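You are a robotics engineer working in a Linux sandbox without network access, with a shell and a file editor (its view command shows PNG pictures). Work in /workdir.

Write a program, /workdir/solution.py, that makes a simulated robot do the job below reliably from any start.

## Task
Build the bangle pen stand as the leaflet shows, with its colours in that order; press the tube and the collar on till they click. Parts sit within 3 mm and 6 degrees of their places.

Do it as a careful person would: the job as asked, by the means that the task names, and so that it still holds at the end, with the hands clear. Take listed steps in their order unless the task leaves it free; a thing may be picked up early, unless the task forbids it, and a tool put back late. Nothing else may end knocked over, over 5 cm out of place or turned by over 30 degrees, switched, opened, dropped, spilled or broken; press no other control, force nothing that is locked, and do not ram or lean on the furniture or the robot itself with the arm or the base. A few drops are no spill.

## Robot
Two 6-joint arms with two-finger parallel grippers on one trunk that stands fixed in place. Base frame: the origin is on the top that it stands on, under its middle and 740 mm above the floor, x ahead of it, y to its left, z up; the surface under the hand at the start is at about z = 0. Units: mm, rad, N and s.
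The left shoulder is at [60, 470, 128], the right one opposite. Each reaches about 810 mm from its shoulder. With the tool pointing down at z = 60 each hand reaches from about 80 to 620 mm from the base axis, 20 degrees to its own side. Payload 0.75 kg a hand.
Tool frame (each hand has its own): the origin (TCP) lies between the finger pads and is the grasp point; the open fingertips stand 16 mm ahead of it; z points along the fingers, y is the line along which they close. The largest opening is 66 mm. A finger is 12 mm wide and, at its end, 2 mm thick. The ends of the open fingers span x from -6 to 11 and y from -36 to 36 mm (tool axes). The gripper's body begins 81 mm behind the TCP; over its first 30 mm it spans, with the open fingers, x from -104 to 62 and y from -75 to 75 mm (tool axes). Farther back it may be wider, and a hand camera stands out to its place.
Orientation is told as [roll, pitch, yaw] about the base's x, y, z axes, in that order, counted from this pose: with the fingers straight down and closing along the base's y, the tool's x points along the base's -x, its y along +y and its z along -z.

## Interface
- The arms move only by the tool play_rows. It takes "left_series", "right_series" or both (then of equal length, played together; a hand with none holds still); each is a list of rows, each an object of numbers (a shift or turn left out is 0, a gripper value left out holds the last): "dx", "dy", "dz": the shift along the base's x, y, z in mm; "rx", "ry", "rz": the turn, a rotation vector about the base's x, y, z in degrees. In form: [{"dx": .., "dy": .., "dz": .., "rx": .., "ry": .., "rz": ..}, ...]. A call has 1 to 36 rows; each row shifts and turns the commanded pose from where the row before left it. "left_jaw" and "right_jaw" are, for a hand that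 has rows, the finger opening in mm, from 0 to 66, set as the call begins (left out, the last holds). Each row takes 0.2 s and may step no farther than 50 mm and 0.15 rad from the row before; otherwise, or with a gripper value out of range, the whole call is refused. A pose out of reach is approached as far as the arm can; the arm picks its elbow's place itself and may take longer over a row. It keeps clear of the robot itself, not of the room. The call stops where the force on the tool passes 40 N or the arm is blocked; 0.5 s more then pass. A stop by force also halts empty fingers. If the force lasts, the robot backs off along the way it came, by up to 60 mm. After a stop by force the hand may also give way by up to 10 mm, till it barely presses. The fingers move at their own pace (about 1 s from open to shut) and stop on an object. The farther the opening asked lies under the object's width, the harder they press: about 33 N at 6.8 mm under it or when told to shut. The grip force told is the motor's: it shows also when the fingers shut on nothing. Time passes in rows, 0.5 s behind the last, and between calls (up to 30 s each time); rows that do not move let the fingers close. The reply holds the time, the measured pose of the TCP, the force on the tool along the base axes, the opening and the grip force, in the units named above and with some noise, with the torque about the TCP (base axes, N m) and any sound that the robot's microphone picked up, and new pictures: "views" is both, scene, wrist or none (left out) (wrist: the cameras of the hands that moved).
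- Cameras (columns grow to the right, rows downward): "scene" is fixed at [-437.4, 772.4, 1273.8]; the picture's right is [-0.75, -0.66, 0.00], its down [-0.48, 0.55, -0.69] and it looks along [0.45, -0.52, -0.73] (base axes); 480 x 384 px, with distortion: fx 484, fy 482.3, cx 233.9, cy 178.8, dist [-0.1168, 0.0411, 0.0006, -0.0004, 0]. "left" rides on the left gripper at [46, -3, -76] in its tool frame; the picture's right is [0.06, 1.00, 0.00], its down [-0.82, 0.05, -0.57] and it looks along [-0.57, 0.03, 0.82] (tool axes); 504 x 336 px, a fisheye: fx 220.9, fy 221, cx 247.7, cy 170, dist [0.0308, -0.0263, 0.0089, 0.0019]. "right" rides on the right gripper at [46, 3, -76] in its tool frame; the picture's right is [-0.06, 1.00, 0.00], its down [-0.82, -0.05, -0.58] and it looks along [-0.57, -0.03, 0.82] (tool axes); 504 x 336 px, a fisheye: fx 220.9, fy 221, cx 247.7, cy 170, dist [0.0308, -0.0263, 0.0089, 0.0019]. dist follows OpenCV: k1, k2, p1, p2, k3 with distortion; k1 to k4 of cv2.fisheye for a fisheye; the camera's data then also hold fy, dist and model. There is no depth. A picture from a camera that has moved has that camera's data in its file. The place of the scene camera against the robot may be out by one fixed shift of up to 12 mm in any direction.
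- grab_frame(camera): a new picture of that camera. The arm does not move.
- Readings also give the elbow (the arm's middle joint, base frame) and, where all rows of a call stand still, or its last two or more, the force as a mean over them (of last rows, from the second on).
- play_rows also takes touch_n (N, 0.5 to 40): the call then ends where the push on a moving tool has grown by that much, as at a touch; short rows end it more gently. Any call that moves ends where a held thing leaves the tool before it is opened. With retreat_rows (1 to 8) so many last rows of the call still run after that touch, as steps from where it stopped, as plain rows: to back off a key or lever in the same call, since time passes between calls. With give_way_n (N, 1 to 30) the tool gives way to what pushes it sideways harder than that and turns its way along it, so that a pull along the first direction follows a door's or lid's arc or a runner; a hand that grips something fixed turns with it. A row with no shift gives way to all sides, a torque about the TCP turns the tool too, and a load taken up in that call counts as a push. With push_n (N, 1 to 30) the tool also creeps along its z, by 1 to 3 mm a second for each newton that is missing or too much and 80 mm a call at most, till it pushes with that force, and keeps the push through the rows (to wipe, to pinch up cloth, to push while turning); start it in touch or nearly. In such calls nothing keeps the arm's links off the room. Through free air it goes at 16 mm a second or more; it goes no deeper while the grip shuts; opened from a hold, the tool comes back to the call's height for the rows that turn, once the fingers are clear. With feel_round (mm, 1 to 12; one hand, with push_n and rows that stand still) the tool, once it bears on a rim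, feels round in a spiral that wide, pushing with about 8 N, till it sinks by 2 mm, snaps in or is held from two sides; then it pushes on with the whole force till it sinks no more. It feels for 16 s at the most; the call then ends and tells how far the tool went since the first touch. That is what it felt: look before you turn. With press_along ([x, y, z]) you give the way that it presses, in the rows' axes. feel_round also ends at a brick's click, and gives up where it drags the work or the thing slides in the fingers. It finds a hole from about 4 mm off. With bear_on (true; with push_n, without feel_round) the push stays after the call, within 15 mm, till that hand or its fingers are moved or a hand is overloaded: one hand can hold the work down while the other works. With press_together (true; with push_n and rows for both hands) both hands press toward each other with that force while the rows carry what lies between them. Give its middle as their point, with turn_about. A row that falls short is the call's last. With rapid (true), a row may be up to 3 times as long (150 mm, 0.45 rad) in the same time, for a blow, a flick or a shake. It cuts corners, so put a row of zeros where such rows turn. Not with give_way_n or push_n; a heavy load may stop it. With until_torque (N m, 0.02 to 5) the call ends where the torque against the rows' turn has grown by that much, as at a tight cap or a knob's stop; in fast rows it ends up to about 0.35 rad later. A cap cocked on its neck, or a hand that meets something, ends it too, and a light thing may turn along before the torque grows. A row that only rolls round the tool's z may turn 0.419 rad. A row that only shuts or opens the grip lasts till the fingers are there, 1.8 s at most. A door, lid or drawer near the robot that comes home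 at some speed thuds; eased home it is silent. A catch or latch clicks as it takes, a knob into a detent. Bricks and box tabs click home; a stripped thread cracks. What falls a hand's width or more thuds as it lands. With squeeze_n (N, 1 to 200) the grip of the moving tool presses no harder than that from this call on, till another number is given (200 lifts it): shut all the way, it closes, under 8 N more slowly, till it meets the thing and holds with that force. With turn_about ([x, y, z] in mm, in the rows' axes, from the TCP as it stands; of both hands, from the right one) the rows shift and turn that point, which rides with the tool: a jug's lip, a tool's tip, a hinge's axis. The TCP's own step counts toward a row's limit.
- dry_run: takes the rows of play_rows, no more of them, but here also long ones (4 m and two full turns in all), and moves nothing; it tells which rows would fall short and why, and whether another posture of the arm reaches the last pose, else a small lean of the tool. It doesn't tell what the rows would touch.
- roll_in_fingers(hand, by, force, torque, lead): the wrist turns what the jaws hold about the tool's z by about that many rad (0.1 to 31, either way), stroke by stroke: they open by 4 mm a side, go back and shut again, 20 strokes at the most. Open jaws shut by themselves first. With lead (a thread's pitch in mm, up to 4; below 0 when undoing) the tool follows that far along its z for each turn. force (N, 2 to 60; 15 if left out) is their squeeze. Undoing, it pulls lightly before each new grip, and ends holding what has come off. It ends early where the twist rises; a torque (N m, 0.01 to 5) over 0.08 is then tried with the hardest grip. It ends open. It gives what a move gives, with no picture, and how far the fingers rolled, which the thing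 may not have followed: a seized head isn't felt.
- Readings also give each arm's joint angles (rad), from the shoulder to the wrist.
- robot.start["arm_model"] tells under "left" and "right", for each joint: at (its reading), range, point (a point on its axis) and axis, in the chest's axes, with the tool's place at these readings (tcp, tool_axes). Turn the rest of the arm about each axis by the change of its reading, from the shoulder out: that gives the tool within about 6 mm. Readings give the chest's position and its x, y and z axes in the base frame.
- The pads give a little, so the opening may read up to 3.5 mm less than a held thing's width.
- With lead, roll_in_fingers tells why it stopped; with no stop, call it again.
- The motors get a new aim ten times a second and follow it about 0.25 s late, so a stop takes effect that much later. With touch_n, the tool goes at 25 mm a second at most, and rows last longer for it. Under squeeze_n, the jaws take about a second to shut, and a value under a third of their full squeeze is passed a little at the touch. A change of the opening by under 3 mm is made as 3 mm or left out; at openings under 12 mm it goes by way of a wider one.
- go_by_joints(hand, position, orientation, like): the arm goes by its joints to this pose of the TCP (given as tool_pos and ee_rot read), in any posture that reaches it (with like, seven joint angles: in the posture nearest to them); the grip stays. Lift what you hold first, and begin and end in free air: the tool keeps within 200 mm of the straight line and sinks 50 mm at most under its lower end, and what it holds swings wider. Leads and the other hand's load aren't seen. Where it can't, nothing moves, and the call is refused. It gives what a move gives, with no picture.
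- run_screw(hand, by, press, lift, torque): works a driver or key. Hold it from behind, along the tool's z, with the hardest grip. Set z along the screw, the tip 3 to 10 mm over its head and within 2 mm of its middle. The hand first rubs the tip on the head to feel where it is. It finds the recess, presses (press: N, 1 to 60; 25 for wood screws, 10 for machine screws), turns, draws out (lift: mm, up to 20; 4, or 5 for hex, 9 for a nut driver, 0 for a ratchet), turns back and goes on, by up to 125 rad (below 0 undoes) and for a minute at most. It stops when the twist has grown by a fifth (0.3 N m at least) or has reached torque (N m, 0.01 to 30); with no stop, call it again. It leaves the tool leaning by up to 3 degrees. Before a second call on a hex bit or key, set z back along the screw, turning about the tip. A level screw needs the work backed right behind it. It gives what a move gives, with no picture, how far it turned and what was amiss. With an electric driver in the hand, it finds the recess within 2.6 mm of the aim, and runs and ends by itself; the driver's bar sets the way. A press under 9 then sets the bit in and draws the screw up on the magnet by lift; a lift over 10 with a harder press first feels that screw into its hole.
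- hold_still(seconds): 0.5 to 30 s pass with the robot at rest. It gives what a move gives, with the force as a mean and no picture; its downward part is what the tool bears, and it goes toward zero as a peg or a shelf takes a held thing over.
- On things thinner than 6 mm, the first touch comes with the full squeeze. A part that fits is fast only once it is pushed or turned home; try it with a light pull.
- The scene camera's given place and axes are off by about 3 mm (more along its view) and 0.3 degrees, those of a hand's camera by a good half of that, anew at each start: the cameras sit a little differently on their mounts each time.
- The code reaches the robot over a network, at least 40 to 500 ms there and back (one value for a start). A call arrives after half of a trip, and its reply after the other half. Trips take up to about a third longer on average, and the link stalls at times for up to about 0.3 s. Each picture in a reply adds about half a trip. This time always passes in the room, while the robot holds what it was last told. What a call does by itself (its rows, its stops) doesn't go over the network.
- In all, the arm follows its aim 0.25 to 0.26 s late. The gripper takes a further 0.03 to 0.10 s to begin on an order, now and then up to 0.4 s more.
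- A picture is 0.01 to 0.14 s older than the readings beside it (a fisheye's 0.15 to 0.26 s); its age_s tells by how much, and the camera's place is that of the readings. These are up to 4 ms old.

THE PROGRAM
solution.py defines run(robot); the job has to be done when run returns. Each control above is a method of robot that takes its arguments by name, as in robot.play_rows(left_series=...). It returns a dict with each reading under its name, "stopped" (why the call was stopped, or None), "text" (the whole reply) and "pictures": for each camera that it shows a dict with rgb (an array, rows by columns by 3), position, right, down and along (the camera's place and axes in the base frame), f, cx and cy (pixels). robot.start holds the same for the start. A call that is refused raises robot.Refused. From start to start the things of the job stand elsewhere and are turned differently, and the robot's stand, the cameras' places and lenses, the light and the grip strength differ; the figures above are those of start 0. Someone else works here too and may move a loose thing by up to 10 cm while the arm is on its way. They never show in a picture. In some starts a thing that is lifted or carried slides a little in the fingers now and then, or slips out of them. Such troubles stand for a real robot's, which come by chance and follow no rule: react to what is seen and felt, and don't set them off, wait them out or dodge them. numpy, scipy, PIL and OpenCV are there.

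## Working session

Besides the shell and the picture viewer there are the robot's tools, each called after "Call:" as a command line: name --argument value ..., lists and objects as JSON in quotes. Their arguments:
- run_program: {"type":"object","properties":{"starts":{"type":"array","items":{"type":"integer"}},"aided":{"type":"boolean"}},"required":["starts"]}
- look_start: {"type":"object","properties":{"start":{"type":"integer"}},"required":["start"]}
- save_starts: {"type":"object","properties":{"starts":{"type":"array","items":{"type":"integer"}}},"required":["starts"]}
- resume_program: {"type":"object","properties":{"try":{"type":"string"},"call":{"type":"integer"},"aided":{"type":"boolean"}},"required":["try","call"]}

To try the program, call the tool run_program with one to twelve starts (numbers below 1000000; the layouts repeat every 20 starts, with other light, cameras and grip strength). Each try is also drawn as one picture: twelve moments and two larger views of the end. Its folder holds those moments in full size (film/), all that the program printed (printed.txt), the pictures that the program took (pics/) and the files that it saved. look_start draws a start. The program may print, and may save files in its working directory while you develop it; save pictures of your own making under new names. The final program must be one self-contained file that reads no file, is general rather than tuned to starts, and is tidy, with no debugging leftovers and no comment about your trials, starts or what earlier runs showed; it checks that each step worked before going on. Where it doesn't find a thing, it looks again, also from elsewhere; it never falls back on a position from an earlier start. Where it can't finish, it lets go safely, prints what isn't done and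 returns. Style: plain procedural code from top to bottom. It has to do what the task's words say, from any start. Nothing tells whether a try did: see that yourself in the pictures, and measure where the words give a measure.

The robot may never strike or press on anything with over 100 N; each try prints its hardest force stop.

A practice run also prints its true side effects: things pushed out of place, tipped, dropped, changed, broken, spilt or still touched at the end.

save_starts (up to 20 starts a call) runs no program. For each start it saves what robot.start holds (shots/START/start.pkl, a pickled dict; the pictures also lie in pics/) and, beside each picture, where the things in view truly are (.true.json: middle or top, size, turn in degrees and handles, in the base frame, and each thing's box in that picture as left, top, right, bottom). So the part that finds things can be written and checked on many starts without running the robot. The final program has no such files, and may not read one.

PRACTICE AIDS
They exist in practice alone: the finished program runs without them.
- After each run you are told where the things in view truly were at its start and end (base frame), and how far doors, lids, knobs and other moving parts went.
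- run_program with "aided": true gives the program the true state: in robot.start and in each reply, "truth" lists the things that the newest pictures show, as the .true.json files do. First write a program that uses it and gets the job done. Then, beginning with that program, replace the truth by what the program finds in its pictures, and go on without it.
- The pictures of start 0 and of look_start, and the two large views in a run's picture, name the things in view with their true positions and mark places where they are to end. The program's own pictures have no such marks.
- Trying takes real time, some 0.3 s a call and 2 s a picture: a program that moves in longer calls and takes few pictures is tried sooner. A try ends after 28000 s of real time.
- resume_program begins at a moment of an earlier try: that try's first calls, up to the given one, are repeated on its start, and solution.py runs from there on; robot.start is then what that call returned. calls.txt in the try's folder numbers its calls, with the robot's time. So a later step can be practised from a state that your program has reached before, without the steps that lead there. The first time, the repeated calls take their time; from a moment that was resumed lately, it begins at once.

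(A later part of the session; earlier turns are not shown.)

```bash
cd /workdir; cat src/p4*.py src/p5*.py
```

```text
# ---------------------------------------------------------------- motion

STIFFNESS = np.array([150, 360, 190, 50, 50, 10]) * 1000.  # N mm per rad


def lag(q, heading):
    """How far the joints come to rest from their command: friction holds them back, and two of them sag."""
    reach = (rot(Y * q[1]) @ UPPER_ARM)[0] + FOREARM * np.sin(q[1] + q[2])
    friction = np.array([2, .034 * reach, 9, 2, 2.5, 2])
    return (np.array([0, .034 * reach + 1, 14, 0, 0, 0]) - heading * friction) / 1000


def new_arm(side, start):
    """An arm's state: its commanded pose, and its errors (joint zeros, tool shift, base shift, camera turn)."""
    q = read_joints(start, side)
    return SimpleNamespace(q=q, command=forward(side, q - lag(q, 0)), offset=np.zeros(6), heading=np.zeros(6),
                           errors=np.zeros(15), camera_shift=np.zeros(3), white=None, opening=start[side + '_width'])


def true_pose(w, side, q=None):
    """Where the tool really is at these joint readings."""
    errors = w.arms[side].errors
    position, axes = forward(side, (w.arms[side].q if q is None else q) + errors[:6])
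    return position + axes @ errors[6:9] + errors[9:12], axes


def true_joints(w, side, pose):
    """The joint readings at which the tool really is at this pose, or None."""
    errors = w.arms[side].errors
    q = joints_for(side, (pose[0] - pose[1] @ errors[6:9] - errors[9:12], pose[1]))
    return None if q is None else q - errors[:6]


def camera_pose(w, pic):
    arm = w.arms[pic['side']]
    mount = pic['mount'][0] + arm.camera_shift, pic['mount'][1] @ rot(arm.errors[12:])
    return compose(true_pose(w, pic['side'], pic['q']), mount)


def take_reply(w, reply):
    w.reply = reply
    sounds = [line for line in reply['text'].splitlines() if line.startswith('heard')]
    w.clicked |= any('snap' in sound or 'click' in sound for sound in sounds)
    for side, arm in w.arms.items():
        q = read_joints(reply, side)
        arm.heading = np.where(abs(q - arm.q) > .0025, np.sign(q - arm.q), arm.heading)
        arm.q, arm.opening = q, reply[side + '_width']


def rows_through(poses, step=35, turn_step=.14):
    """Rows that lead from the first of some poses through the others."""
    rows = []
    for a, b in zip(poses, poses[1:]):
        shift, turn = b[0] - a[0], rotvec(b[1] @ a[1].T)
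        count = int(max(norm(shift) / step, norm(turn) / turn_step)) + 1
        values = np.r_[shift, np.degrees(turn)] / count
        rows += [dict(zip(('dx', 'dy', 'dz', 'rx', 'ry', 'rz'), values.tolist()))] * count
    return rows


def can_reach(w, side, *poses):
    """Asks the robot whether the arm gets to some true poses in turn without meeting its own body."""
    corners = [w.arms[side].q] + [true_joints(w, side, pose) for pose in poses]
    if any(q is None for q in corners):
        return False
    path = [forward(side, q) for a, b in zip(corners, corners[1:]) for q in np.linspace(a, b, 7)[1:]]
    rows = rows_through([w.arms[side].command] + path, np.inf, np.inf)
    return 'fall short' not in w.robot.dry_run(**{side + '_series': rows})['text']


def play(w, side, path, rest=0, jaw=None, step=35, **options):
    """Plays commanded poses as rows, with `rest` still rows at the end. Tells why it stopped, if it did."""
    arm = w.arms[side]
    path = [arm.command] + path
    rows, arm.command = rows_through(path, step) + [{}] * rest, path[-1]
    views = options.pop('views', 'none')
    if jaw is not None:
        options[side + '_jaw'] = float(jaw)
    for first in range(0, len(rows), 36):
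        options[side + '_series'] = rows[first:first + 36]
        take_reply(w, w.robot.play_rows(views=views if first + 36 >= len(rows) else 'none', **options))
        if w.reply['stopped'] or 'out of reach' in w.reply['text']:
            arm.command = read_pose(w.reply, side)
            break
    return w.reply['stopped']


def joint_path(corners, size=.07):
    """Joint angles in small steps from the first of some corners through the others."""
    legs = [np.linspace(a, b, int(abs(b - a).max() / size) + 2)[1:]
            for a, b in zip(corners, corners[1:]) if abs(b - a).max() > 1e-4]
    return np.vstack(legs or corners[-1:])


def follow(w, side, path, **options):
    """Takes the joint readings along a path, leading each joint by its friction and sag."""
    arm = w.arms[side]
    commands, last, heading = [], arm.q, arm.heading
    for q in path:
        heading = np.where(abs(q - last) > .001, np.sign(q - last), heading)
        commands.append(q - lag(q, heading) - arm.offset)
        last = q
    before = arm.q
    stopped = play(w, side, [forward(side, q) for q in commands], **options)
    if stopped:
        raise Trouble(f'the {side} arm was stopped: {stopped}')
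    arm.offset += .4 * np.clip(arm.q - path[-1], -.015, .015) * (abs(arm.q - before) > .01)


def straight(w, side, pose, **options):
    """Moves the tool in a straight line to a true pose."""
    position, axes = true_pose(w, side)
    turn = rotvec(pose[1] @ axes.T)
    shares = np.linspace(0, 1, int(max(norm(pose[0] - position) / 12, norm(turn) / .08)) + 2)[1:]
    path = [true_joints(w, side, (position + t * (pose[0] - position), rot(t * turn) @ axes)) for t in shares]
    if any(q is None for q in path):
        raise Trouble('a place is out of reach')
    follow(w, side, path, **options)


def nudge(w, side, pose, point):
    """A short move, counted from the last command, that takes a point of the tool to where `pose` would put it."""
    arm, axes = w.arms[side], true_pose(w, side)[1]
    q, command = true_joints(w, side, (pose[0] + (pose[1] - axes) @ point, axes)), joints_for(side, arm.command)
    if q is None or command is None:
        raise Trouble('a place is out of reach')
    heading = np.where(abs(q - arm.q) > .0007, np.sign(q - arm.q), arm.heading)
    lead = (lag(q, arm.heading) - lag(q, heading)) * [.7, .7, .7, 0, .5, 0]
    stopped = play(w, side, [forward(side, command + q - arm.q + lead)], step=2.5)
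    arm.heading = heading
    return stopped


def miss(w, side, pose, point):
    """How far a point of the tool is from where `pose` would put it."""
    position, axes = true_pose(w, side)
    return position - pose[0] + (axes - pose[1]) @ point


def backed(pose, way, distance):
    return pose[0] - distance * way, pose[1]


def glide(w, side, pose, point=16 * Z, way=-Z, size=5):
    """Closes in on a pose along a way, in short moves that correct the drift. Gives how far short the tool stays."""
    stalled, corrections = 0, 0
    off = miss(w, side, pose, point)
    while stalled < 9 and corrections < 3 and (off @ way < -1.5 or norm(np.cross(off, way)) > 1.3):
        left = -off @ way
        step = size if left > size + 1.5 else max(left, 0)
        stopped = nudge(w, side, backed(pose, way, left - step), point)
        off = miss(w, side, pose, point)
        advance = max(left + off @ way, 0)
        stalled = 9 if stopped else 0 if advance > .6 * step else stalled + step - advance
        corrections += step < 1.5
    return -off @ way


def relax(w, side):
    """Aims at where the tool is, so that the arm no longer pushes on what it touches."""
    arm = w.arms[side]
    play(w, side, [forward(side, arm.q - lag(arm.q, 0) - arm.offset)], step=3)


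def set_jaw(w, side, opening, **options):
    """Opens or shuts the fingers with the arm at rest, and gives the opening that they come to."""
    play(w, side, [], rest=2 + int(abs(w.arms[side].opening - opening) / 14), jaw=opening, **options)
    return w.arms[side].opening


def look(w, side):
    """Takes a picture. Of the earlier ones, only what the calibration needs is kept."""
    play(w, side, [], rest=1, views='wrist')
    w.pics = [{key: pic[key] for key in ('side', 'q', 'mount', 'sightings')} for pic in w.pics]
    w.pics.append(read_picture(w, side, w.reply))
    return w.pics[-1]


def raised(pose, height):
    return pose[0] + Z * height, pose[1]


def press(w, side, pose, force):
    """Aims at a true pose, and beyond it by just the joints' give under a downward force at the fingertips."""
    arm, q = w.arms[side], true_joints(w, side, pose)
    if q is None:
        raise Trouble('a place is out of reach')
    (position, axes), points, directions = chain(side, q + arm.errors[:6])
    torque = np.cross(directions, position + 16 * axes[:, 2] - points) @ (-force * Z)
    command = q + torque / STIFFNESS - lag(q, np.sign(torque) * (abs(torque) > 300)) - arm.offset
    return play(w, side, [forward(side, command)], step=4, rest=1)


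# ---------------------------------------------------------------- room for the arms

# Radius and half height; of the foot, only its wide top counts.
SIZES = dict(dict.fromkeys(BANGLES + [SPARE], (29.5, 7.5)), foot=(53, 3), collar=(29.5, 5.5), tube=(24.5, 42),
             divider=(21.5, 46))
# Height of the axis of a part on its side.
LYING = dict(dict.fromkeys(BANGLES + ['collar'], 29.5), tube=24.5, divider=15.5)
LEAFLET_LEAN = np.radians(27)


def hand_points(opening):
    """Points on the outside of the fingers, the gripper's body, its camera and the wrist (tool frame)."""
    points = [(x, sign * (opening / 2 + y), 16 - back) for back in (0, 6, 13, 22, 35, 52, 74) for sign in (1, -1)
              for x in (-6 - .35 * back, 0, min(8 + .27 * back, 25)) for y in (.1 * back, 2.2 + .42 * back)]
    points += itertools.product((-45, -12, 22), (-75, -45, -15, 15, 45, 75), (-81, -111))
    points += itertools.product((-104, -75), (-22, 0, 22), (-81, -111))
    points += itertools.product((32, 62), (-24, 0, 24), (-68, -90, -115))
    points += [(50 * np.cos(a), 50 * np.sin(a), z) for a in np.arange(8) * np.pi / 4 for z in (-150, -190, -230)]
    return np.array(points, float)


FINGER_POINTS = 84
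WIDE, NARROW = 66, 16
HAND_POINTS = {opening: hand_points(opening) for opening in (WIDE, NARROW)}


def opening_for(name):
    """How far the fingers are open next to a part: the divider is held by one vane."""
    return NARROW if name == 'divider' else WIDE


def body_points(pose, opening=WIDE):
    return HAND_POINTS[opening] @ pose[1].T + pose[0]


def part_points(name, pose):
    radius, half = SIZES[name]
    return np.vstack([circle(radius, height, 8)[0] for height in (-half, 0, half)]) @ pose[1].T + pose[0]


def gap_to(points, name, pose):
    local = (points - pose[0]) @ pose[1]
    out, up = np.hypot(local[:, 0], local[:, 1]) - SIZES[name][0], abs(local[:, 2]) - SIZES[name][1]
    return (np.hypot(np.maximum(out, 0), np.maximum(up, 0)) + np.minimum(np.maximum(out, up), 0)).min()


def ground(w, points):
    """Height of the board or the table under some points."""
    return BOARD_TOP * (abs(points[..., :2] - w.parts['foot'][0][:2] - [40, 0]) < [143, 283]).all(-1)


def grounded(w, name, pose):
    """A part's pose, raised if it would lie within the board or the table."""
    (radius, half), rise = SIZES[name], abs(pose[1][2, 2])
    tilted = half * rise + radius * norm(pose[1][:2, 2]) - 1
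    lowest = max(ground(w, pose[0]) + half, tilted) if rise > .7 else ground(w, pose[0]) + LYING[name]
    return raised(pose, max(lowest - pose[0][2], 0))


def clearance(w, points, but=()):
    """The least gap from some points to the parts, the robot's mast and shoulders, and the leaflet behind the board."""
    x, y, z = points.T
    behind = max(pose[0][0] + (195 if name == 'foot' else SIZES[name][0] + 5) for name, pose in w.parts.items()) - x
    mast = np.hypot(x + .4 * np.maximum(z - 80, 0), y) - np.interp(z, (80, 130), (54, 32))
    shoulders = np.hypot(x - 60, abs(y) - 470) - np.interp(z, (75, 110), (110, 60))
    gaps = [(behind * np.cos(LEAFLET_LEAN) + z * np.sin(LEAFLET_LEAN)).min(), mast.min(), shoulders.min()]
    return min(gaps + [gap_to(points, name, pose) for name, pose in w.parts.items() if name not in but])


def strain(side, q):
    """How awkward a posture is: 0 is easy; infinite where a joint, the wrist's lock or the elbow's room bars it."""
    if q is None:
        return np.inf
    margins = np.r_[q - JOINT_LOW, JOINT_HIGH - q, q[2] - .42, q[4] - .2]
    elbow_out = 470 - (300 * np.sin(q[1]) + 59.5 * np.cos(q[1]) - 59.5) * np.sin(q[0])
    if margins.min() < .07 or elbow_out > (550 if side == 'right' else 620):
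        return np.inf
    return 60 * (np.maximum(.45 - margins, 0) ** 2).sum() + .5 * abs(q[5]) + abs(q[3])


def strain_at(w, side, *poses):
    return max(strain(side, true_joints(w, side, pose)) for pose in poses)


def other(side):
    return 'left' if side == 'right' else 'right'


def gap_at(w, side, q):
    """The least gap from the hand, with what it holds, to anything at these joint readings."""
    pose, held = true_pose(w, side, q), w.held.get(side)
    points = body_points(pose)
    if held:
        points = np.vstack([points, part_points(held.name, compose(pose, held.pose))])
    gaps = [clearance(w, points), points[:, 2].min() - 21]
    if other(side) in w.held:
        gaps.append(gap_to(points, *held_part(w, other(side))))
    return min(gaps)


def crowding(w, side, corners):
    """How much too near the hand comes to anything on a joint path, 0 if it is clear. At its ends less room will do."""
    path = np.vstack([corners[0], joint_path(corners, .03)])
    gaps = np.array([gap_at(w, side, q) for q in path])
    way = np.r_[0, np.cumsum(norm(np.diff(path, axis=0)))]
    wanted = np.minimum(np.minimum(gaps[0] + 50 * way, gaps[-1] + 50 * (way[-1] - way)) - 1, 14)
    return (np.maximum(wanted - gaps, 0) ** 2).sum() + 20 * sum(strain(side, q) == np.inf for q in path[2:-2])


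def travel(w, side, pose, **options):
    """Goes to a true pose: straight up, across by the joints at a height where the way is clear, and straight down."""
    start, end = true_pose(w, side), true_joints(w, side, pose)
    if end is None:
        raise Trouble('a place is out of reach')
    near = norm(pose[0] - start[0]) < 60 and norm(rotvec(pose[1] @ start[1].T)) < .6
    routes = []
    for back, height in itertools.product((0, 50), (0, 140, 170, 200, 250)[not near:]):
        level = height and max(height, pose[0][2])
        columns = [[true_joints(w, side, raised(p, up)) for up in np.linspace(0, max(level - p[0][2], 0), 5)]
                   for p in (backed(start, start[1][:, 2], back), pose)]
        rise, sink = ([q for q in column if strain(side, q) < np.inf] for column in columns)
        corners = [w.arms[side].q] + rise + ([home_joints(side)] if height > 200 else []) + sink[::-1] + [end]
        routes.append((crowding(w, side, corners), corners))
        if routes[-1][0] == 0:
            break
    follow(w, side, joint_path(min(routes, key=lambda route: route[0])[1]), **options)


def home_joints(side):
    return joints_for(side, (np.array([300, 360 * SIDES[side], 230.]), aim(-.4 * SIDES[side])))


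def park(w, side):
    if abs(w.arms[side].q - home_joints(side)).max() > .1:
        travel(w, side, true_pose(w, side, home_joints(side)))


# ---------------------------------------------------------------- choice of grips

def end_grip(name, lean, depth=None):
    """The tool's pose in a part's frame, over its top: across a round part, or on one vane of the divider."""
    axes = aim(0, lean)
    aside = 13.5 - 8 * lean if name == 'divider' else 0
    depth = depth or GRIP_DEPTH[name] + 4 * lean ** 2
    return Z * depth - X * aside - 15 * axes[:, 2], axes


def turns_of(name):
    """The turns about its axis at which a part may be held, and may end."""
    return np.radians(np.arange(0, 360, 90 if name == 'divider' else 10))


def spun(pose, turn):
    """A pose turned about its own z."""
    return pose[0], pose[1] @ rot(Z * turn)


def over_foot(w, height, turn=0.):
    return np.r_[w.parts['foot'][0][:2], height], rot(Z * turn)


def plan_placing(w, side, name, grip):
    """The cost of putting a part in its place with this grip, and the part's best turn about the stand's axis."""
    options = []
    for turn in turns_of(name):
        low, high = (compose(over_foot(w, height, turn), grip) for height in (SEAT[name], ABOVE[name]))
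        cost = strain_at(w, side, low, high)
        if cost < np.inf:
            points = body_points(low)
            gap = min(clearance(w, points, w.built + [name]), clearance(w, points[FINGER_POINTS:], [name]) + 8)
            options.append((cost + 3 * max(15 - gap, 0) + 100 * (gap < 3), turn))
    return min(options, default=(np.inf, 0.))


def grasp_cost(w, side, name, pose):
    """The cost of taking a part with the tool at `pose`, coming from above. What has been tried costs more."""
    cost = strain_at(w, side, pose, raised(pose, HOVER))
    if cost == np.inf:
        return cost
    points = body_points(pose, opening_for(name))
    gap = min(clearance(w, points + Z * up, [name]) for up in (0, HOVER / 2, HOVER))
    low = points[:, 2] - ground(w, points)
    cost += 15 * sum(norm(pose[0] - tried[0]) < 12 and norm(rotvec(pose[1] @ tried[1].T)) < .35 for tried in w.tried)
    return cost + 2 * max(14 - gap, 0) + 100 * (gap < 2) + 100 * (low.min() < .5 or low[36:].min() < 8)


def plan_top_grasp(w, name):
    """The part's pose, the arm and the grip for taking it by its top: either face, for a bangle on its edge."""
    faces = [w.parts[name]]
    if name in BANGLES and not is_upright(faces[0]):
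        faces.append(compose(faces[0], (np.zeros(3), rot(X * np.pi))))
    leans = np.radians(range(0, 29, 7) if name == 'divider' else range(-49, 50, 7))
    options = []
    for lean, side in itertools.product(sorted(leans, key=abs), SIDES):
        if any(option[0] < 25 * abs(lean) for option in options):
            break
        placing = plan_placing(w, side, name, end_grip(name, lean))[0] + 25 * abs(lean)
        for face, turn in itertools.product(faces, turns_of(name)) if placing < np.inf else ():
            grip = compose(spun(ORIGIN, turn), end_grip(name, lean))
            options.append((placing + grasp_cost(w, side, name, compose(face, grip)), face, side, grip))
    return cheapest(options, name)


def cheapest(options, name):
    best = min(options, key=lambda option: option[0], default=[np.inf])
    if best[0] >= 100:
        raise Trouble(f'there is no room to take the {name}')
    return best[1:]


def plan_side_grasp(w, name):
    """The part's pose, the arm and the grip for taking it by its lower half, leaving its top to the other hand."""
    position, axes = w.parts[name]
    heading = np.arctan2(axes[1, 2], axes[0, 2])
    short, cants = (23, [45, -45]) if name == 'divider' else (4, [0, 15, -15, 30, -30])
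    choices = list(itertools.product((-14, -24, -6), np.radians([0, 15, 30, -15]), (0, np.pi), np.radians(cants)))
    options = []
    for side in SIDES:
        placing = min(plan_placing(w, other(side), name, end_grip(name, lean))[0] + 25 * lean
                      for lean in np.radians([0, 7, 14, 21]))
        for along, lean, roll, cant in choices:
            tool = rot(axes[:, 2] * cant) @ aim(heading, lean, roll)
            pose = position + along * axes[:, 2] - short * tool[:, 2], tool
            cost = placing + grasp_cost(w, side, name, pose)
            cost += abs(along + 14) / 4 + 5 * abs(lean) + 10 * abs(cant) + 5 * (lean < 0)
            options.append((cost, w.parts[name], side, compose(inverse(w.parts[name]), pose)))
    return cheapest(options, name)


def plan_handover(w, giver):
    """Where the held part is offered top first, and the other hand's grip on it."""
    held, taker = w.held[giver], other(giver)
    name, turns = held.name, np.radians(np.arange(0, 360, 15))
    lean = min(np.radians([0, 7, 14, 21]), key=lambda a: plan_placing(w, taker, name, end_grip(name, a))[0] + 25 * a)
    grips = [compose(spun(ORIGIN, turn), end_grip(name, lean)) for turn in turns_of(name)]
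    pair_gaps = [norm(body_points(grip)[:, None] - body_points(inverse(held.pose))).min() for grip in grips]
    headings, rises = np.radians([60, 90, 120]), np.radians([15, 35, 55])
    options = []
    for x, z, heading, rise in itertools.product((220, 280, 340), (130, 170), headings, rises):
        part = np.array([x, 0., z]), rot(Z * heading * SIDES[taker]) @ rot(Y * (np.pi / 2 - rise))
        giving, turn = min((strain_at(w, giver, compose(spun(part, turn), inverse(held.pose))), turn) for turn in turns)
        if giving == np.inf:
            continue
        part = spun(part, turn)
        approaches = [(compose(part, grip), compose(backed(part, part[1][:, 2], -HOVER), grip)) for grip in grips]
        taking, k = min((strain_at(w, taker, *poses) + 2 * max(22 - pair_gaps[k], 0), k)
                        for k, poses in enumerate(approaches))
        hands = [compose(part, inverse(held.pose)), *approaches[k]]
        points = np.vstack([body_points(pose) for pose in hands] + [part_points(name, part)])
        gap = min(clearance(w, points), points[:, 2].min() - BOARD_TOP)
        options.append((giving + taking + z / 40 + 2 * max(30 - gap, 0) + 100 * (gap < 12), part, grips[k]))
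    return cheapest(options, name)


def plan_setting_down(w, side):
    """A free place on the board for the held part: as it should rest or, failing that, as it hangs in the fingers."""
    held = w.held[side]
    places = list(itertools.product(range(-60, 141, 40), range(-240, 241, 40), np.radians(range(0, 360, 30))))
    options = []
    for resting, penalty in ((held.resting, 0), (DOWN @ held.pose[1], 40)):
        for dx, dy, turn in places:
            part = grounded(w, held.name, (over_foot(w, 0)[0] + [dx, dy, 0], rot(Z * turn) @ resting))
            gap = clearance(w, np.vstack([part[0], part_points(held.name, part)]))
            if gap > 15:
                cost = grasp_cost(w, side, held.name, compose(part, inverse(held.pose)))
                options.append((cost + max(50 - gap, 0) / 15 + penalty, part))
        if any(cost < 40 for cost, _ in options):
            break
    return cheapest(options, held.name)[0]
```

```bash
cd /workdir; cat src/p6*.py src/p7*.py src/p8*.py
```

```text
# ---------------------------------------------------------------- looking around

# Places of the left tool (the right one mirrors them): x, y, z, then heading, lean and roll in degrees.
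SURVEY = [(320, 250, 220, 10, 20, 20), (330, 290, 190, -50, 0, -30), (210, 300, 220, 25, -22, 0),
          (170, 230, 200, -35, -12, 0), (200, 60, 200, -85, -10, 0), (330, 40, 200, -35, 15, 0),
          (300, 150, 190, -130, -15, 0)]


def survey_pose(side, view, lift):
    x, y, z, heading, lean, roll = view
    s = SIDES[side]
    return np.array([x, s * y, z + lift]), aim(*np.radians([s * heading, lean, s * roll]))


def survey(w):
    """Looks over the board with both hands, calibrates them and finds the parts; if need be, again from higher up."""
    replies = [(side, w.reply) for side in SIDES]
    follow(w, 'right', joint_path([w.arms['right'].q, home_joints('right')]))
    for lift in (0, 30):
        for side in SIDES:
            for view in SURVEY:
                path = joint_path([w.arms[side].q, joints_for(side, survey_pose(side, view, lift))])
                follow(w, side, path, rest=2, views='wrist')
                replies.append((side, w.reply))
            follow(w, side, joint_path([w.arms[side].q, home_joints(side)]))
        w.pics = [read_picture(w, side, reply) for side, reply in replies]
        for side in SIDES:
            calibrate_camera(w, side)
        w.pics = [read_picture(w, side, reply) for side, reply in replies]
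        if first_calibration(w):
            find(w, w.pics, 'tube')
            find(w, w.pics, 'divider')
            return
    raise Trouble('the foot is not to be seen')


def held_part(w, side):
    """Name and pose of the part in a hand."""
    held = w.held[side]
    return held.name, compose(true_pose(w, side), held.pose)


def refit(w, pic, name):
    """Fits a loose part near its noted place."""
    pose = w.parts[name]
    if name == 'tube':
        return refit_tube(w, [pic], pose)
    if name in ROUND_PARTS and is_upright(pose):
        return refit_round([pic], name, pose[0])
    return best_fit([pic], name, [pose], [6, 6, 2, .02, .02, .15])


def observe(w, side):
    """Takes a picture, refines the calibration with it, and notes loose parts that have been moved into its view."""
    pic = look(w, side)
    scene = hidden(pic, [held_part(w, hand) for hand in w.held] + [(name, w.parts[name]) for name in w.built[1:]])
    confirmed = add_sightings(w, scene)
    pic['sightings'] = scene['sightings']
    calibrate(w, [2, 1, 1])
    scene['pose'] = pic['pose']
    for name in set(ROUND_PARTS + ['divider']) - set(confirmed + w.built + [held.name for held in w.held.values()]):
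        if name == 'divider' and name in w.parts and refit(w, scene, name):
            continue
        fit = seek(w, [scene], name)
        if fit and fit.match > .7 and fit.view > .7 and angle(pic['pose'][0] - fit.pose[0], Z) < 1:
            if norm(fit.pose[0] - w.parts.get(name, fit.pose)[0]) < 150:
                note_part(w, name, fit.pose)
    return pic, scene


def look_at(w, point, distance=150):
    """Takes a picture of a point from above it, with the hand that gets there more easily; None if neither does."""
    options = []
    for side, lean, back in itertools.product(SIDES, np.radians([0, 15, 30, 45]), (0, 50)):
        toward = unit((point - shoulder(side)) * [1, 1, 0])
        axes = aim(np.arctan2(toward[1], toward[0]), lean)
        pose = point - back * toward - distance * axes[:, 2], axes
        gap = clearance(w, body_points(pose))
        cost = strain_at(w, side, pose) + 10 * lean + back / 10 + max(40 - gap, 0) + 100 * (gap < 15)
        options.append((cost, side, pose))
    cost, side, pose = min(options, key=lambda option: option[0])
    if cost < 100:
        park(w, other(side))
        travel(w, side, pose, rest=2, jaw=WIDE)
        return observe(w, side)[1]


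def search(w, name, near):
    """Looks for a part over the board and around it, beginning near to where it was."""
    places = [over_foot(w, 30)[0] + [x, y, 0] for x in (-190, -80, 30, 140) for y in range(-360, 361, 120)]
    for place in [np.r_[near[:2], 30]] + sorted(places, key=lambda place: norm(place - near)):
        scene = look_at(w, place, 170)
        if scene and find(w, [scene], name):
            return
    raise Trouble(f'the {name} is not to be seen')


def feels_part(w, side):
    """Whether a round part keeps the fingers apart. The divider is too thin to be felt."""
    return w.arms[side].opening > 40


def fit_held(w, side, pic):
    """Measures how the part sits in the hand, where it may have slid or swung. Tells whether the picture shows it."""
    held, tool = w.held[side], true_pose(w, side)
    view = dict(pic, pose=compose(inverse(tool), pic['pose']))
    slack = [4, .7, 4, .03, .15, .03] if held.name == 'divider' else [4, 1, 4, .06, .15, .1]
    good = .8 if held.name in ('tube', 'divider') else .6
    pad, down = 10 * Z, -tool[1][2] * [1, 0, 1]
    from_pad = held.pose[0] - pad, held.pose[1]
    shifted = [compose((pad + slide * down, rot(Y * turn)), from_pad)
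               for slide in (0, 5, 10) for turn in np.radians(range(-80, 81, 8))]
    for guesses, least in (([held.pose], .45), (shifted, .55)):
        fit = best_fit([view], held.name, guesses, slack, least, 120, good)
        if fit and fit.view > .38 and norm((fit.pose[0] - pad) @ fit.pose[1] - from_pad[0] @ from_pad[1]) < 25:
            held.pose = fit.pose
            return True
    return False


def measure_held(w, side):
    """Takes a picture and measures the held part; raises Trouble if that is gone or can't be made out."""
    name = w.held[side].name
    pic, scene = observe(w, side)
    if name != 'divider' and not feels_part(w, side):
        raise Trouble(f'the {name} has left the hand')
    if not fit_held(w, side, pic):
        raise Trouble(f'the {name} is not to be seen in the hand')
    return scene


def stand_axis(w, scene):
    """Where a picture shows the middle of the foot, which has some play between its pegs."""
    place = w.parts['foot'][0]
    foot = fit_part([scene], 'foot', w.parts['foot'], [3, 3, .7, .005, .005, .005], (6, 3, 2))
    if foot.view > .4 and foot.match > .55:
        place = foot.pose[0]
    return place[:2]


# ---------------------------------------------------------------- handling the parts

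def forget(w, name):
    """Drops a part from the known ones, keeping only where to look for it first."""
    w.mark_of.pop(name, None)
    if name in w.parts:
        w.last_seen[name] = w.parts.pop(name)[0]


def close_on(w, side, name, pose, grip, way, resting=np.eye(3)):
    """Closes in on a part at `pose` and shuts the fingers on it; `resting` is how it may be set down with this grip."""
    if opening_for(name) < WIDE:
        set_jaw(w, side, opening_for(name))
    if glide(w, side, compose(pose, grip), way=way, size=6) > 5:
        raise Trouble(f'something stops the fingers short of the {name}')
    opening = set_jaw(w, side, 0, squeeze_n=SQUEEZE[name])
    width = 1 if name == 'divider' else 2 * SIZES[name][0] - 1
    if abs(opening - width) > 4 or w.reply[side + '_grip_force'] < 2:
        raise Trouble(f'the fingers have missed the {name}')
    position, axes = compose(inverse(true_pose(w, side)), pose)
    w.held[side] = SimpleNamespace(name=name, pose=(position * [1, 0, 1], axes), resting=resting)


def let_go(w, side, way, distance):
    """Takes the strain off the arm, opens the fingers and draws the hand back against the way it came."""
    relax(w, side)
    set_jaw(w, side, opening_for(w.held.pop(side).name))
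    straight(w, side, backed(true_pose(w, side), way, distance))


def reach_for(w, side, name, planned, grip, way):
    """Brings the open hand up to a loose part, looking twice on the way.

    Gives the part's pose, or None if it has moved or the arm can't get there.
    """
    w.parts[name] = planned
    w.tried.append(compose(planned, grip))
    park(w, other(side))
    if not can_reach(w, side, backed(w.tried[-1], way, HOVER), w.tried[-1]):
        return None
    travel(w, side, backed(w.tried[-1], way, HOVER), rest=2, jaw=WIDE)
    for distance in (22, None):
        scene = observe(w, side)[1]
        fit = refit(w, scene, name)
        if not fit:
            forget(w, name)
            find(w, [scene], name)
            return None
        pose = grounded(w, name, fit.pose)
        if norm(pose[0] - planned[0]) > 8 or norm(rotvec(pose[1] @ planned[1].T)) > .2:
            note_part(w, name, pose)
            return None
        if distance:
            straight(w, side, backed(compose(pose, grip), way, distance), rest=2)
    return pose


def hand_over(w, giver):
    """Offers the held part top first, and takes it with the other hand."""
    taker, name = other(giver), w.held[giver].name
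    part, grip = plan_handover(w, giver)
    travel(w, giver, compose(part, inverse(w.held[giver].pose)), rest=2)
    measure_held(w, giver)
    part = held_part(w, giver)[1]
    way = -part[1][:, 2]
    travel(w, taker, backed(compose(part, grip), way, HOVER), rest=2, jaw=WIDE)
    for distance in (30, None):
        fit = best_fit([observe(w, taker)[0]], name, [part], [3, 3, 3, .02, .02, .02], .6, 45)
        if fit and norm(fit.pose[0] - part[0]) < 10 and angle(fit.pose[1][:, 2], -way) < .1:
            part, way = fit.pose, -fit.pose[1][:, 2]
        if distance:
            straight(w, taker, backed(compose(part, grip), way, distance), rest=2)
    close_on(w, taker, name, part, grip, way)
    let_go(w, giver, true_pose(w, giver)[1][:, 2], 55)
    measure_held(w, taker)
    park(w, giver)
    return taker


def make_room(w, name):
    """Sets the loose part that crowds this one most down elsewhere. Tells whether there is such a part."""
    points = part_points(name, w.parts[name])
    gaps = [(gap_to(points, near, pose), near) for near, pose in w.parts.items() if near not in w.built + [name, SPARE]]
    gap, nearest = min(gaps, default=(np.inf, None))
    if gap < 35:
        set_down(w, pick_up(w, nearest, may_clear=False))
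    return gap < 35


def pick_up(w, name, may_clear=True):
    """Takes a loose part, and gives the arm that then holds it by its top."""
    for _ in range(12):
        if name not in w.parts:
            search(w, name, w.last_seen.get(name, w.parts['foot'][0]))
        w.parts[name] = grounded(w, name, w.parts[name])
        by_top = is_upright(w.parts[name]) or name in ROUND_PARTS
        try:
            pose, side, grip = plan_top_grasp(w, name) if by_top else plan_side_grasp(w, name)
        except Trouble:
            if may_clear and make_room(w, name):
                continue
            raise
        way = -pose[1][:, 2] if is_upright(pose) else compose(pose, grip)[1][:, 2] if name == 'divider' else -Z
        pose = reach_for(w, side, name, pose, grip, way)
        if pose:
            close_on(w, side, name, pose, grip, way, np.eye(3) if by_top else pose[1])
            forget(w, name)
            straight(w, side, raised(true_pose(w, side), HOVER), rest=2)
            measure_held(w, side)
            return side if by_top else hand_over(w, side)
    raise Trouble(f'the {name} cannot be taken')


def bring_above(w, side):
    """Takes the held part upright above the stand, and gives its turn about the stand's axis."""
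    held = w.held[side]
    cost, turn = plan_placing(w, side, held.name, inverse(held.pose))
    if cost >= 100:
        raise Trouble(f'the {held.name} is held awkwardly')
    travel(w, side, compose(over_foot(w, ABOVE[held.name], turn), inverse(held.pose)), rest=2)
    return turn


def put_on(w, side, name):
    """Lowers the held part into its place on the stand, and lets go."""
    held, turn = w.held[side], bring_above(w, side)

    def tilt():
        return angle(held_part(w, side)[1][1][:, 2], Z)

    def tool_for(height):
        return compose((np.r_[centre, height], rot(Z * turn)), inverse(held.pose))

    def lower_to(height, size):
        glide(w, side, tool_for(height), held.pose[0] - SIZES[name][1] * held.pose[1][:, 2], size=size)

    for attempt in range(8):
        centre = stand_axis(w, measure_held(w, side))
        if tilt() > .25:
            turn = bring_above(w, side)
            continue
        if norm(rotvec(tool_for(0)[1] @ true_pose(w, side)[1].T)) > .025:
            straight(w, side, tool_for(ENTRY[name] + 17), rest=2)
        lower_to(ENTRY[name] + 10, 6)
        centre = stand_axis(w, measure_held(w, side))
        if tilt() > .05 and attempt < 2:
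            continue
        lower_to(max(ENTRY[name] - 10, SEAT[name]), 4)
        measure_held(w, side)
        height = held_part(w, side)[1][0][2]
        if w.clicked or (height < ENTRY[name] - 3.5 and tilt() < .2):
            break
        straight(w, side, raised(true_pose(w, side), ENTRY[name] + 18 - height), rest=2)
    else:
        raise Trouble(f'the {name} does not go on')
    centre = w.parts['foot'][0][:2]
    glide(w, side, tool_for(SEAT[name] + 8), size=12)
    glide(w, side, tool_for(SEAT[name] - .5))
    if name == 'divider':
        let_go(w, side, rot(Z * turn) @ unit(X - 3 * Z), 50)
    else:
        let_go(w, side, -Z, ABOVE[name] - SEAT[name])


def press_home(w, name):
    """Presses the tube or the collar with the fingertips, harder and harder, till it clicks."""
    depth, opening = PRESS_GRIP[name]
    options = [(plan_placing(w, side, name, end_grip(name, lean, depth)), side, lean)
               for side in SIDES for lean in np.radians([0, 7, 14])]
    (_, turn), side, lean = min(options, key=lambda option: option[0][0] + 25 * option[2])
    grip = end_grip(name, lean, depth)
    park(w, other(side))
    travel(w, side, compose(over_foot(w, ABOVE[name], turn), grip), rest=2, jaw=WIDE)
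    pose = compose((np.r_[stand_axis(w, observe(w, side)[1]), SEAT[name]], rot(Z * turn)), grip)
    set_jaw(w, side, opening, squeeze_n=200)
    glide(w, side, raised(pose, -2))
    for force in (8, 16, 24, 32):
        height = miss(w, side, pose, 16 * Z)[2]
        if w.clicked or height < -8 or press(w, side, raised(pose, height), force):
            break
    relax(w, side)
    if name == 'tube':
        set_jaw(w, side, 6)
    straight(w, side, raised(pose, 45))


def lift_to(w, side, height):
    """Lifts the tool straight up to some height, or as far as the arm gets."""
    pose = true_pose(w, side)
    for up in np.arange(height - pose[0][2], 5, -15):
        if strain_at(w, side, raised(pose, up)) < np.inf:
            straight(w, side, raised(pose, up))
            break


def set_down(w, side):
    """Puts the held part on a free place of the board."""
    held = w.held[side]
    part = plan_setting_down(w, side)
    pose = compose(part, inverse(held.pose))
    lift_to(w, side, 200)
    travel(w, side, raised(pose, HOVER), rest=2)
    glide(w, side, pose)
    note_part(w, held.name, part)
    let_go(w, side, -Z, HOVER)


def free_hands(w):
    """After a mishap: sets down what a hand still holds, opens the fingers and lifts them clear."""
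    for side in sorted(SIDES, key=lambda side: side in w.held):
        if side in w.held:
            name, pose = held_part(w, side)
            w.last_seen[name] = pose[0]
            try:
                if fit_held(w, side, look(w, side)) and name == 'divider' or feels_part(w, side):
                    set_down(w, side)
            except Trouble as trouble:
                print(f'{name}: {trouble}')
            w.held.pop(side, None)
        if w.arms[side].opening < WIDE - 3:
            set_jaw(w, side, WIDE)
        lift_to(w, side, 160)


# ---------------------------------------------------------------- the job

def view_stand(w, side):
    """A picture of the stand from aslant."""
    toward = unit((w.parts['foot'][0] - shoulder(side)) * [1, 1, 0])
    pose = over_foot(w, 160)[0] - 70 * toward, aim(np.arctan2(toward[1], toward[0]), .1)
    park(w, other(side))
    travel(w, side, pose, rest=2, jaw=WIDE)
    return observe(w, side)


def is_in_place(w, side, name):
    """Looks whether a part sits in its place on the stand."""
    pic, scene = view_stand(w, side)
    seat = np.r_[stand_axis(w, scene), SEAT[name]], np.eye(3)
    if name in BANGLES:
        bands = [facing(pic, seat, 28, heights, .2) for heights in ((1, 4, 7), (17, 20))]
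        colours = [seen_at(pic, colour_map(pic, name), band) for band in bands]
        there, above = (colour.sum() / max(len(colour), 1) for colour in colours)
        return there > max(.35, above)
    fit = fit_part([pic], name, seat, [2, 2, 4, .03, .03, .1], (6, 3, 2), DIVIDER_TOP if name == 'divider' else None)
    return fit.match > .45 and norm(fit.pose[0] - seat[0]) < 7 and angle(fit.pose[1][:, 2], Z) < .12


def put_in_place(w, name):
    """Takes a part to its place once, and tells whether it is there afterwards."""
    side = 'left' if w.parts['foot'][0][1] > 0 else 'right'
    try:
        side = pick_up(w, name)
        put_on(w, side, name)
    except Trouble as trouble:
        print(f'{name}: {trouble}')
        forget(w, name)
        free_hands(w)
    return is_in_place(w, side, name) or is_in_place(w, other(side), name)


def add_part(w, name):
    """Gets a part into its place, beginning afresh when that goes wrong, and presses it home if it has to click."""
    w.clicked, w.tried = False, []
    for _ in range(ATTEMPTS):
        if put_in_place(w, name):
            break
        w.tumbled.add(name)
    else:
        raise Trouble(f'the {name} is not in its place')
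    forget(w, name)
    w.parts[name] = over_foot(w, SEAT[name])
    w.built.append(name)
    if name in PRESS_GRIP:
        for _ in range(4):
            if not w.clicked:
                press_home(w, name)
        if not w.clicked:
            raise Trouble(f'the {name} has not clicked')


def withdraw(w):
    """Lets go of whatever is held, and takes both hands away from the work."""
    try:
        free_hands(w)
        for side in SIDES if 'foot' in w.parts else ():
            park(w, side)
    except (Trouble, w.robot.Refused) as trouble:
        print(f'The hands stay where they are: {trouble}.')
        for side in SIDES:
            set_jaw(w, side, WIDE)


def run(robot):
    w = SimpleNamespace(robot=robot, reply=robot.start, arms={side: new_arm(side, robot.start) for side in SIDES},
                        pics=[], marks=[], mark_of={}, parts={}, last_seen={}, tried=[], held={}, built=['foot'],
                        tumbled=set(), clicked=False)
    todo = ['tube'] + BANGLES + ['divider', 'collar']
    try:
        survey(w)
        while todo:
            add_part(w, todo[0])
            todo.pop(0)
        print('The pen stand is built.')
    except (Trouble, robot.Refused) as trouble:
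        print(f'Stopped: {trouble}. Not done: {", ".join(todo)}.')
    withdraw(w)
```

```bash
cd /workdir/dev; cat s46.py; cat s30.py; cat dbg.py; cat inject2.py; cat sm.py; ls ../runs | tail -30
```

```text
from s30 import *
def state(run):
    d=pickle.load(open(f'/workdir/runs/{run}/log.pkl','rb'));w=load(f'/workdir/runs/{run}/ck_tube.pkl');w.arms=d['arms'];return w,d
if __name__=='__main__':
  w,d=state('048_start186');ims=[];T=w.parts['tube']
  for p in d['pics']:
    if 23<=p.get('n',0)<=54 and len(ims)<8:
        pic=revive2(w,p);f=find_tube(w,[pic]);g=refit_tube(w,[pic],T) if in_view(pic,T[0]) else None
        print(p['n'],p['side'],f and (f.pose[0],round(f.match,2)),'| direct',g and (g.pose[0],g.pose[1][:,2],round(g.match,2),round(g.view,2),tube_likeness(pic,g.pose)))
        ims.append(draw(pic,[('tube',f.pose)] if f else [],1)[30:,50:-50])
  montage(ims,4,1.1,'/workdir/m.png')
from lib import *
def held_view(run,n,rgb=None):
    d=pickle.load(open(f'/workdir/runs/{run}/log.pkl','rb'));w=SimpleNamespace(arms=d['arms'])
    p=dict([p for p in d['pics'] if p.get('n')==n][0])
    if rgb: p['rgb']=cv2.imread(rgb)[:,:,::-1]
    for k in ('left','right'): pass
    pic=revive2(w,p)
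    return dict(pic,pose=compose(inverse(true_pose(w,p['side'],pic['q'])),pic['pose'])),d
def revive2(w,p):
    if not hasattr(w.arms[p['side']],'white'): w.arms[p['side']].white=None
    tool=forward(p['side'],p['q']);P,R=compose(tool,p['mount'])
    raw=dict(p['lens'],rgb=p['rgb'],position=P,right=R[:,0],down=R[:,1],along=R[:,2])
    e=Rotation.from_matrix(tool[1]@DOWN.T).as_euler('xyz');s=p['side']
    return read_picture(w,s,{'pictures':{s:raw},s+'_tool_pos':tool[0],s+'_ee_rot':e,s+'_width':p['opening'],s+'_joint angles':np.insert(p['q'],2,0)})
if __name__=='__main__':
    ims=[]
    for rgb in (None,'/workdir/runs/035_start215/pics/293_right.png'):
        v,d=held_view('039_start215',233,rgb)
        pose=[x for x in d['notes'] if x[1]==233][0][4]
        f=best_fit([v],'pink',[pose],[4,1,4,.06,.15,.1],0,120,.6);print(f.match,f.view,f.pose[0],f.pose[1][:,2]*57.3,compose(inverse(f.pose),v['pose'])[0])
        P=outline(SHAPES['pink'],compose(inverse(f.pose),v['pose'])[0])[0]@f.pose[1].T+f.pose[0]
        ims.append(crop(v,f.pose[0],75,6,[P]))
    cv2.imwrite('/workdir/m.png',np.hstack(ims))


# ======== dev only
import pickle,time,os,traceback
np.set_printoptions(precision=1,suppress=True,linewidth=200)
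import builtins
def print(*a,**k):
    with open('log.txt','a') as f: builtins.print(*a,**k,file=f)
    s=' '.join(map(str,a))
    if s.startswith(('END','Stopped','The ')): builtins.print(s[:110])
class Spy:
    def __init__(s,robot,n=0): s.r=robot;s.n=n;s.start=robot.start;s.Refused=robot.Refused;s.log=[];s.truth={}
    def __getattr__(s,k):
        def f(**kw):
            r=getattr(s.r,k)(**kw);s.n+=1
            s.log.append((s.n,k,kw,{a:b for a,b in r.items() if a!='pictures'}))
            for t in r.get('truth') or []: s.truth[t['name']]=t
            extra=[l for l in r['text'].split('\n') if not l.startswith(('every row','left_','right_','clock','chest','left joints','right joints','truth','stops so far'))]
            if r['stopped'] or extra: print(f'   !![{s.n}]',' / '.join(extra)[:300])
            return r
        return f
def slim(p): return {k:(v.astype(np.uint8) if k=='rgb' else v) for k,v in p.items() if k not in('maps','plan','saturation','hue','free')}
def checkpoint(w,tag):
    d={k:v for k,v in vars(w).items() if k not in('robot','reply')}
    d['pics']=[{k:v for k,v in slim(p).items() if k!='rgb'} for p in w.pics];d['n']=w.robot.n
    pickle.dump(d,open(f'ck_{tag}.pkl','wb'));print('== checkpoint',tag,'call',w.robot.n,'t',w.reply['clock'])
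def restore(robot,path):
    d=pickle.load(open(path,'rb'));w=SimpleNamespace(**d);w.robot=Spy(robot,d['n']);w.reply=robot.start
    w.tried=[];w.tumbled=getattr(w,'tumbled',set())
    for a in w.arms.values():
        if not hasattr(a,'offset'): a.offset=np.zeros(6)
    return w
def dump(w):
    pickle.dump(dict(log=w.robot.log,pics=PICS,arms=w.arms,parts=w.parts,notes=NOTES),open('log.pkl','wb'))
NOTES=[];PICS=[]
def draw(pic,items,scale=2):
    im=cv2.resize(np.ascontiguousarray(pic['rgb'][:,:,::-1].astype(np.uint8)),None,fx=scale,fy=scale,interpolation=cv2.INTER_CUBIC)
    for name,pose in items:
        sh=SHAPES[name] if isinstance(name,str) else name
        P=outline(sh,compose(inverse(pose),pic['pose'])[0])[0]
        for u in pixels(pic,P@pose[1].T+pose[0]): cv2.circle(im,tuple(np.round(((u+.5)*scale-.5)*16).astype(int)),12,(0,255,0),-1,cv2.LINE_AA,4)
    return im[::-1,::-1].copy()
def show(w,tag,pic,*items): cv2.imwrite(f'v{w.robot.n:03d}_{tag}.jpg',draw(pic,items))
def fmt(pose): return f'{pose[0]} {np.degrees(rotvec(pose[1]))}'
def tilt(pose): return f'{pose[0]} ax{pose[1][:,2]*57.3}'
def status(w,side,tag=''):
    r=w.reply;print(f'   {tag} [{w.robot.n}] tcp',true_pose(w,side)[0],'lag',(read_pose(r,side)[0]-w.arms[side].command[0]),'F',r[side+'_wrist_force'],'w',r[side+'_width'],r[side+'_grip_force'])
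def truth(w,name):
    for k,t in w.robot.truth.items():
        if name in k and 'thin' not in k: return t['centre'],t['tilt'],t['yaw'],t['foot_top_z']
def wrap(fn,before=None,after=None):
    f=globals()[fn]
    def g(*a,**k):
        if before: before(*a,**k)
        try: r=f(*a,**k)
        except Trouble as e:
            if not getattr(e,'told',0): print('   XX',fn,e);e.told=1
            raise
        if after: after(r,*a,**k)
        return r
    globals()[fn]=g
LAST={}
def _fit(r,pics,name,*a,**k):
    if name not in LAST or r.match>LAST[name].match: LAST[name]=r
wrap('fit_part',after=_fit)
wrap('hand_over',lambda w,s:print('  handover',s))
def _held(r,w,side):
    n,P=held_part(w,side);f=LAST.get(n);foot=np.r_[w.parts['foot'][0][:2],0]
    print(f'  [{w.robot.n}] held',side[0],n,tilt(w.held[side].pose),'m%.2f v%.2f'%(f.match,f.view),'| rel',tilt((P[0]-foot,P[1])),'w',w.arms[side].opening,truth(w,n) or '')
    NOTES.append(('held',w.robot.n,len(w.pics)-1,n,w.held[side].pose,P,truth(w,n),truth(w,'foot')))
    show(w,'held_'+n,w.pics[-1],(n,P),('foot',w.parts['foot']))
wrap('measure_held',lambda w,s:LAST.clear(),_held)
def _refit(r,w,pic,name):
    if TARGET[0]==name:
        print(f'  [{w.robot.n}] refit',name,r and (tilt(r.pose),r.pose[0]-w.parts[name][0],round(float(r.match),2),round(float(r.view),2)),truth(w,name) or '')
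        show(w,'see_'+name,pic,(name,r.pose if r else w.parts[name]))
wrap('refit',after=_refit)
TARGET=[None]
def _pick(w,name): TARGET[0]=name;checkpoint(w,name)
wrap('add_part',_pick)
wrap('put_on',lambda w,s,n:checkpoint(w,'put_'+n))
wrap('press_home',lambda w,n:checkpoint(w,'press_'+n))
wrap('reach_for',lambda w,s,n,p,g,way:print('  reach',s,n,'lean %.0f'%np.degrees(angle(g[1][:,2],-Z))))
wrap('close_on',None,lambda r,w,s,n,*p:status(w,s,'closed'))
wrap('glide',None,lambda r,w,s,p,point=16*Z,**k:print(f'   [{w.robot.n}] glide {r:.1f}',miss(w,s,p,point)))
wrap('press',None,lambda r,w,s,p,F,**k:status(w,s,f'press {F}'))
wrap('stand_axis',None,lambda r,w,s:print('   axis',r-w.parts['foot'][0][:2]))
def _note(w,name,pose):
    if name in w.parts and len(w.pics)>16 and norm(w.parts[name][0]-pose[0])>4: print('   MOVED',name,w.parts[name][0],pose[0],truth(w,name) or '')
wrap('note_part',_note)
wrap('search',lambda w,n,p:print('  SEARCH',n,p),lambda r,w,n,p:print('  SEARCH found',w.robot.n,tilt(w.parts[n]),truth(w,n) or ''))
def _inplace(r,w,side,name):
    f=LAST.get(name);foot=np.r_[w.parts['foot'][0][:2],0];pic=w.pics[-1]
    if name in BANGLES:
        out='%.2f'%seen_at(pic, colour_map(pic, name), facing(pic, over_foot(w,SEAT[name]), 28, (1, 4, 7), .2)).mean()
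        print(f'  [{w.robot.n}] inplace',name,r,out,truth(w,name) or '',truth(w,'foot') or '');show(w,'check_'+name,pic,(name,over_foot(w,SEAT[name])))
    else:
        print(f'  [{w.robot.n}] inplace',name,r,fmt((f.pose[0]-foot,f.pose[1])),'m%.2f v%.2f'%(f.match,f.view),truth(w,name) or '',truth(w,'foot') or '');show(w,'check_'+name,pic,(name,f.pose))
    if not r: print('NOT IN PLACE',name,w.robot.n)
wrap('is_in_place',None,_inplace)
wrap('stand_axis',lambda w,s:[LAST.pop(k) for k in list(LAST) if k not in [h.name for h in w.held.values()]])
wrap('observe',None,lambda r,w,s:PICS.append(dict(slim(r[0]),n=w.robot.n)))
W=[]
wrap('survey',lambda w:(W.append(w),setattr(w,'robot',Spy(w.robot))),lambda r,w:(PICS.extend(map(slim,w.pics)),print({n:p[0] for n,p in w.parts.items()})))
_run=run
def run(robot):
    try: _run(robot)
    finally: dump(W[0]);print('END calls',W[0].robot.n,'t',W[0].reply['clock'],'built',len(W[0].built),'MB',__import__('resource').getrusage(0).ru_maxrss//1024,'cpu',int(time.process_time()))


# ======== dev only: pretend that the divider crowds the tube once
_psg=plan_side_grasp;ONCE=[1]
def plan_side_grasp(w,name):
    if ONCE and name=='tube':
        ONCE.pop();print('   XX PRETEND no room');raise Trouble('no room')
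    return _psg(w,name)
wrap('set_down',lambda w,s:print('   XX SETDOWN',w.held[s].name),lambda r,w,s:print('   XX DOWN',w.parts['divider'][0],truth(w,'divider')))
import sys,glob,re
for run in sorted(glob.glob(f'/workdir/runs/{sys.argv[1]}*')):
    L=open(run+'/log.txt').read().split('\n');print('##',run.split('/')[-1],[l for l in L if l.startswith('END')])
    out=[]
    for l in L:
        m=re.search(r'checkpoint (\w+) call (\d+)',l)
        if m and '_' not in m[1]: out.append(f'\n  {m[1][:3]}@{m[2]}')
        m=re.search(r'reach (\w)\w+ \w+ lean (\d+)',l)
        if m: out.append(m[1]+m[2])
        m=re.search(r' held .*? m([\d.]+) ',l)
        if m: out.append(m[1][1:] if m[1][0]=='0' else '1')
        m=re.search(r'inplace \w+ (\w)\w+ (.*)',l)
        if m: out.append('IN:'+m[1]+' '+re.sub(r'\.0\b|, \[[^\]]*\]\)|\(|,','',m[2]))
        m=re.search(r'press (\d+) ',l)
        if m and 'tcp' in l: out.append('P'+m[1])
        if 'heard' in l: out.append(l.split('heard:')[1].strip().upper())
        elif '!![' in l: out.append('!!'+l[5:70])
        if 'XX' in l or 'MOVED' in l or 'SEARCH f' in l: out.append('{'+l.strip()[:110]+'}')
    s=' '.join(out)
    print(s if len(sys.argv)>2 else '\n'.join(l[:400] for l in s.split('\n') if re.search(r'\{|!!|IN:F|THUD',l) or l.count(' .')>(9 if 'tub' in l else 5)))
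040_start215
040_start217
041_start220
041_start221
041_start222
041_start223
041_start224
041_start225
042_start226
042_start227
042_start228
042_start229
042_start230
042_start231
043_start225
043_start226
043_start228
044_start228
045_start228
046_start225
047_start180
047_start183
047_start186
047_start188
047_start195
047_start196
048_start173
048_start176
048_start186
048_start200
```

```bash
cd /workdir/runs; d=$(ls -d 048*186*); echo $d; ls $d; head -c 9000 $d/printed.txt
```

```text
048_start186
calls.txt
ck_blue.pkl
ck_collar.pkl
ck_divider.pkl
ck_green.pkl
ck_pink.pkl
ck_press_collar.pkl
ck_press_tube.pkl
ck_put_blue.pkl
ck_put_collar.pkl
ck_put_divider.pkl
ck_put_green.pkl
ck_put_pink.pkl
ck_put_red.pkl
ck_put_tube.pkl
ck_put_yellow.pkl
ck_red.pkl
ck_tube.pkl
ck_yellow.pkl
film
film.png
log.pkl
log.txt
pics
printed.txt
solution.py
v019_check_tube.jpg
v022_check_tube.jpg
v036_see_tube.jpg
v039_see_tube.jpg
v048_see_tube.jpg
v057_see_tube.jpg
v060_see_tube.jpg
v062_see_tube.jpg
v069_held_tube.jpg
v071_held_tube.jpg
v085_held_tube.jpg
v088_held_tube.jpg
v093_held_tube.jpg
v102_held_tube.jpg
v108_check_tube.jpg
v126_see_red.jpg
v128_see_red.jpg
v135_held_red.jpg
v137_held_red.jpg
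v140_held_red.jpg
v165_check_red.jpg
v168_check_red.jpg
v172_see_red.jpg
v174_see_red.jpg
v181_held_red.jpg
v183_held_red.jpg
v188_held_red.jpg
v194_held_red.jpg
v207_check_red.jpg
v210_see_yellow.jpg
v212_see_yellow.jpg
v219_held_yellow.jpg
v221_held_yellow.jpg
v224_held_yellow.jpg
v230_held_yellow.jpg
v245_check_yellow.jpg
v249_see_green.jpg
v251_see_green.jpg
v258_held_green.jpg
v260_held_green.jpg
v264_held_green.jpg
v269_held_green.jpg
v279_check_green.jpg
v282_see_blue.jpg
v284_see_blue.jpg
v291_held_blue.jpg
v293_held_blue.jpg
v296_held_blue.jpg
v301_held_blue.jpg
v313_check_blue.jpg
v317_see_pink.jpg
v319_see_pink.jpg
v326_held_pink.jpg
v328_held_pink.jpg
v332_held_pink.jpg
v338_held_pink.jpg
v346_check_pink.jpg
v350_see_divider.jpg
v352_see_divider.jpg
v360_held_divider.jpg
v362_held_divider.jpg
v366_held_divider.jpg
v371_held_divider.jpg
v386_check_divider.jpg
v389_see_collar.jpg
v391_see_collar.jpg
v398_held_collar.jpg
v400_held_collar.jpg
v405_held_collar.jpg
v415_held_collar.jpg
v422_check_collar.jpg
The pen stand is built.
END calls 443 t 899.0 built 9 MB 301 cpu 117
```

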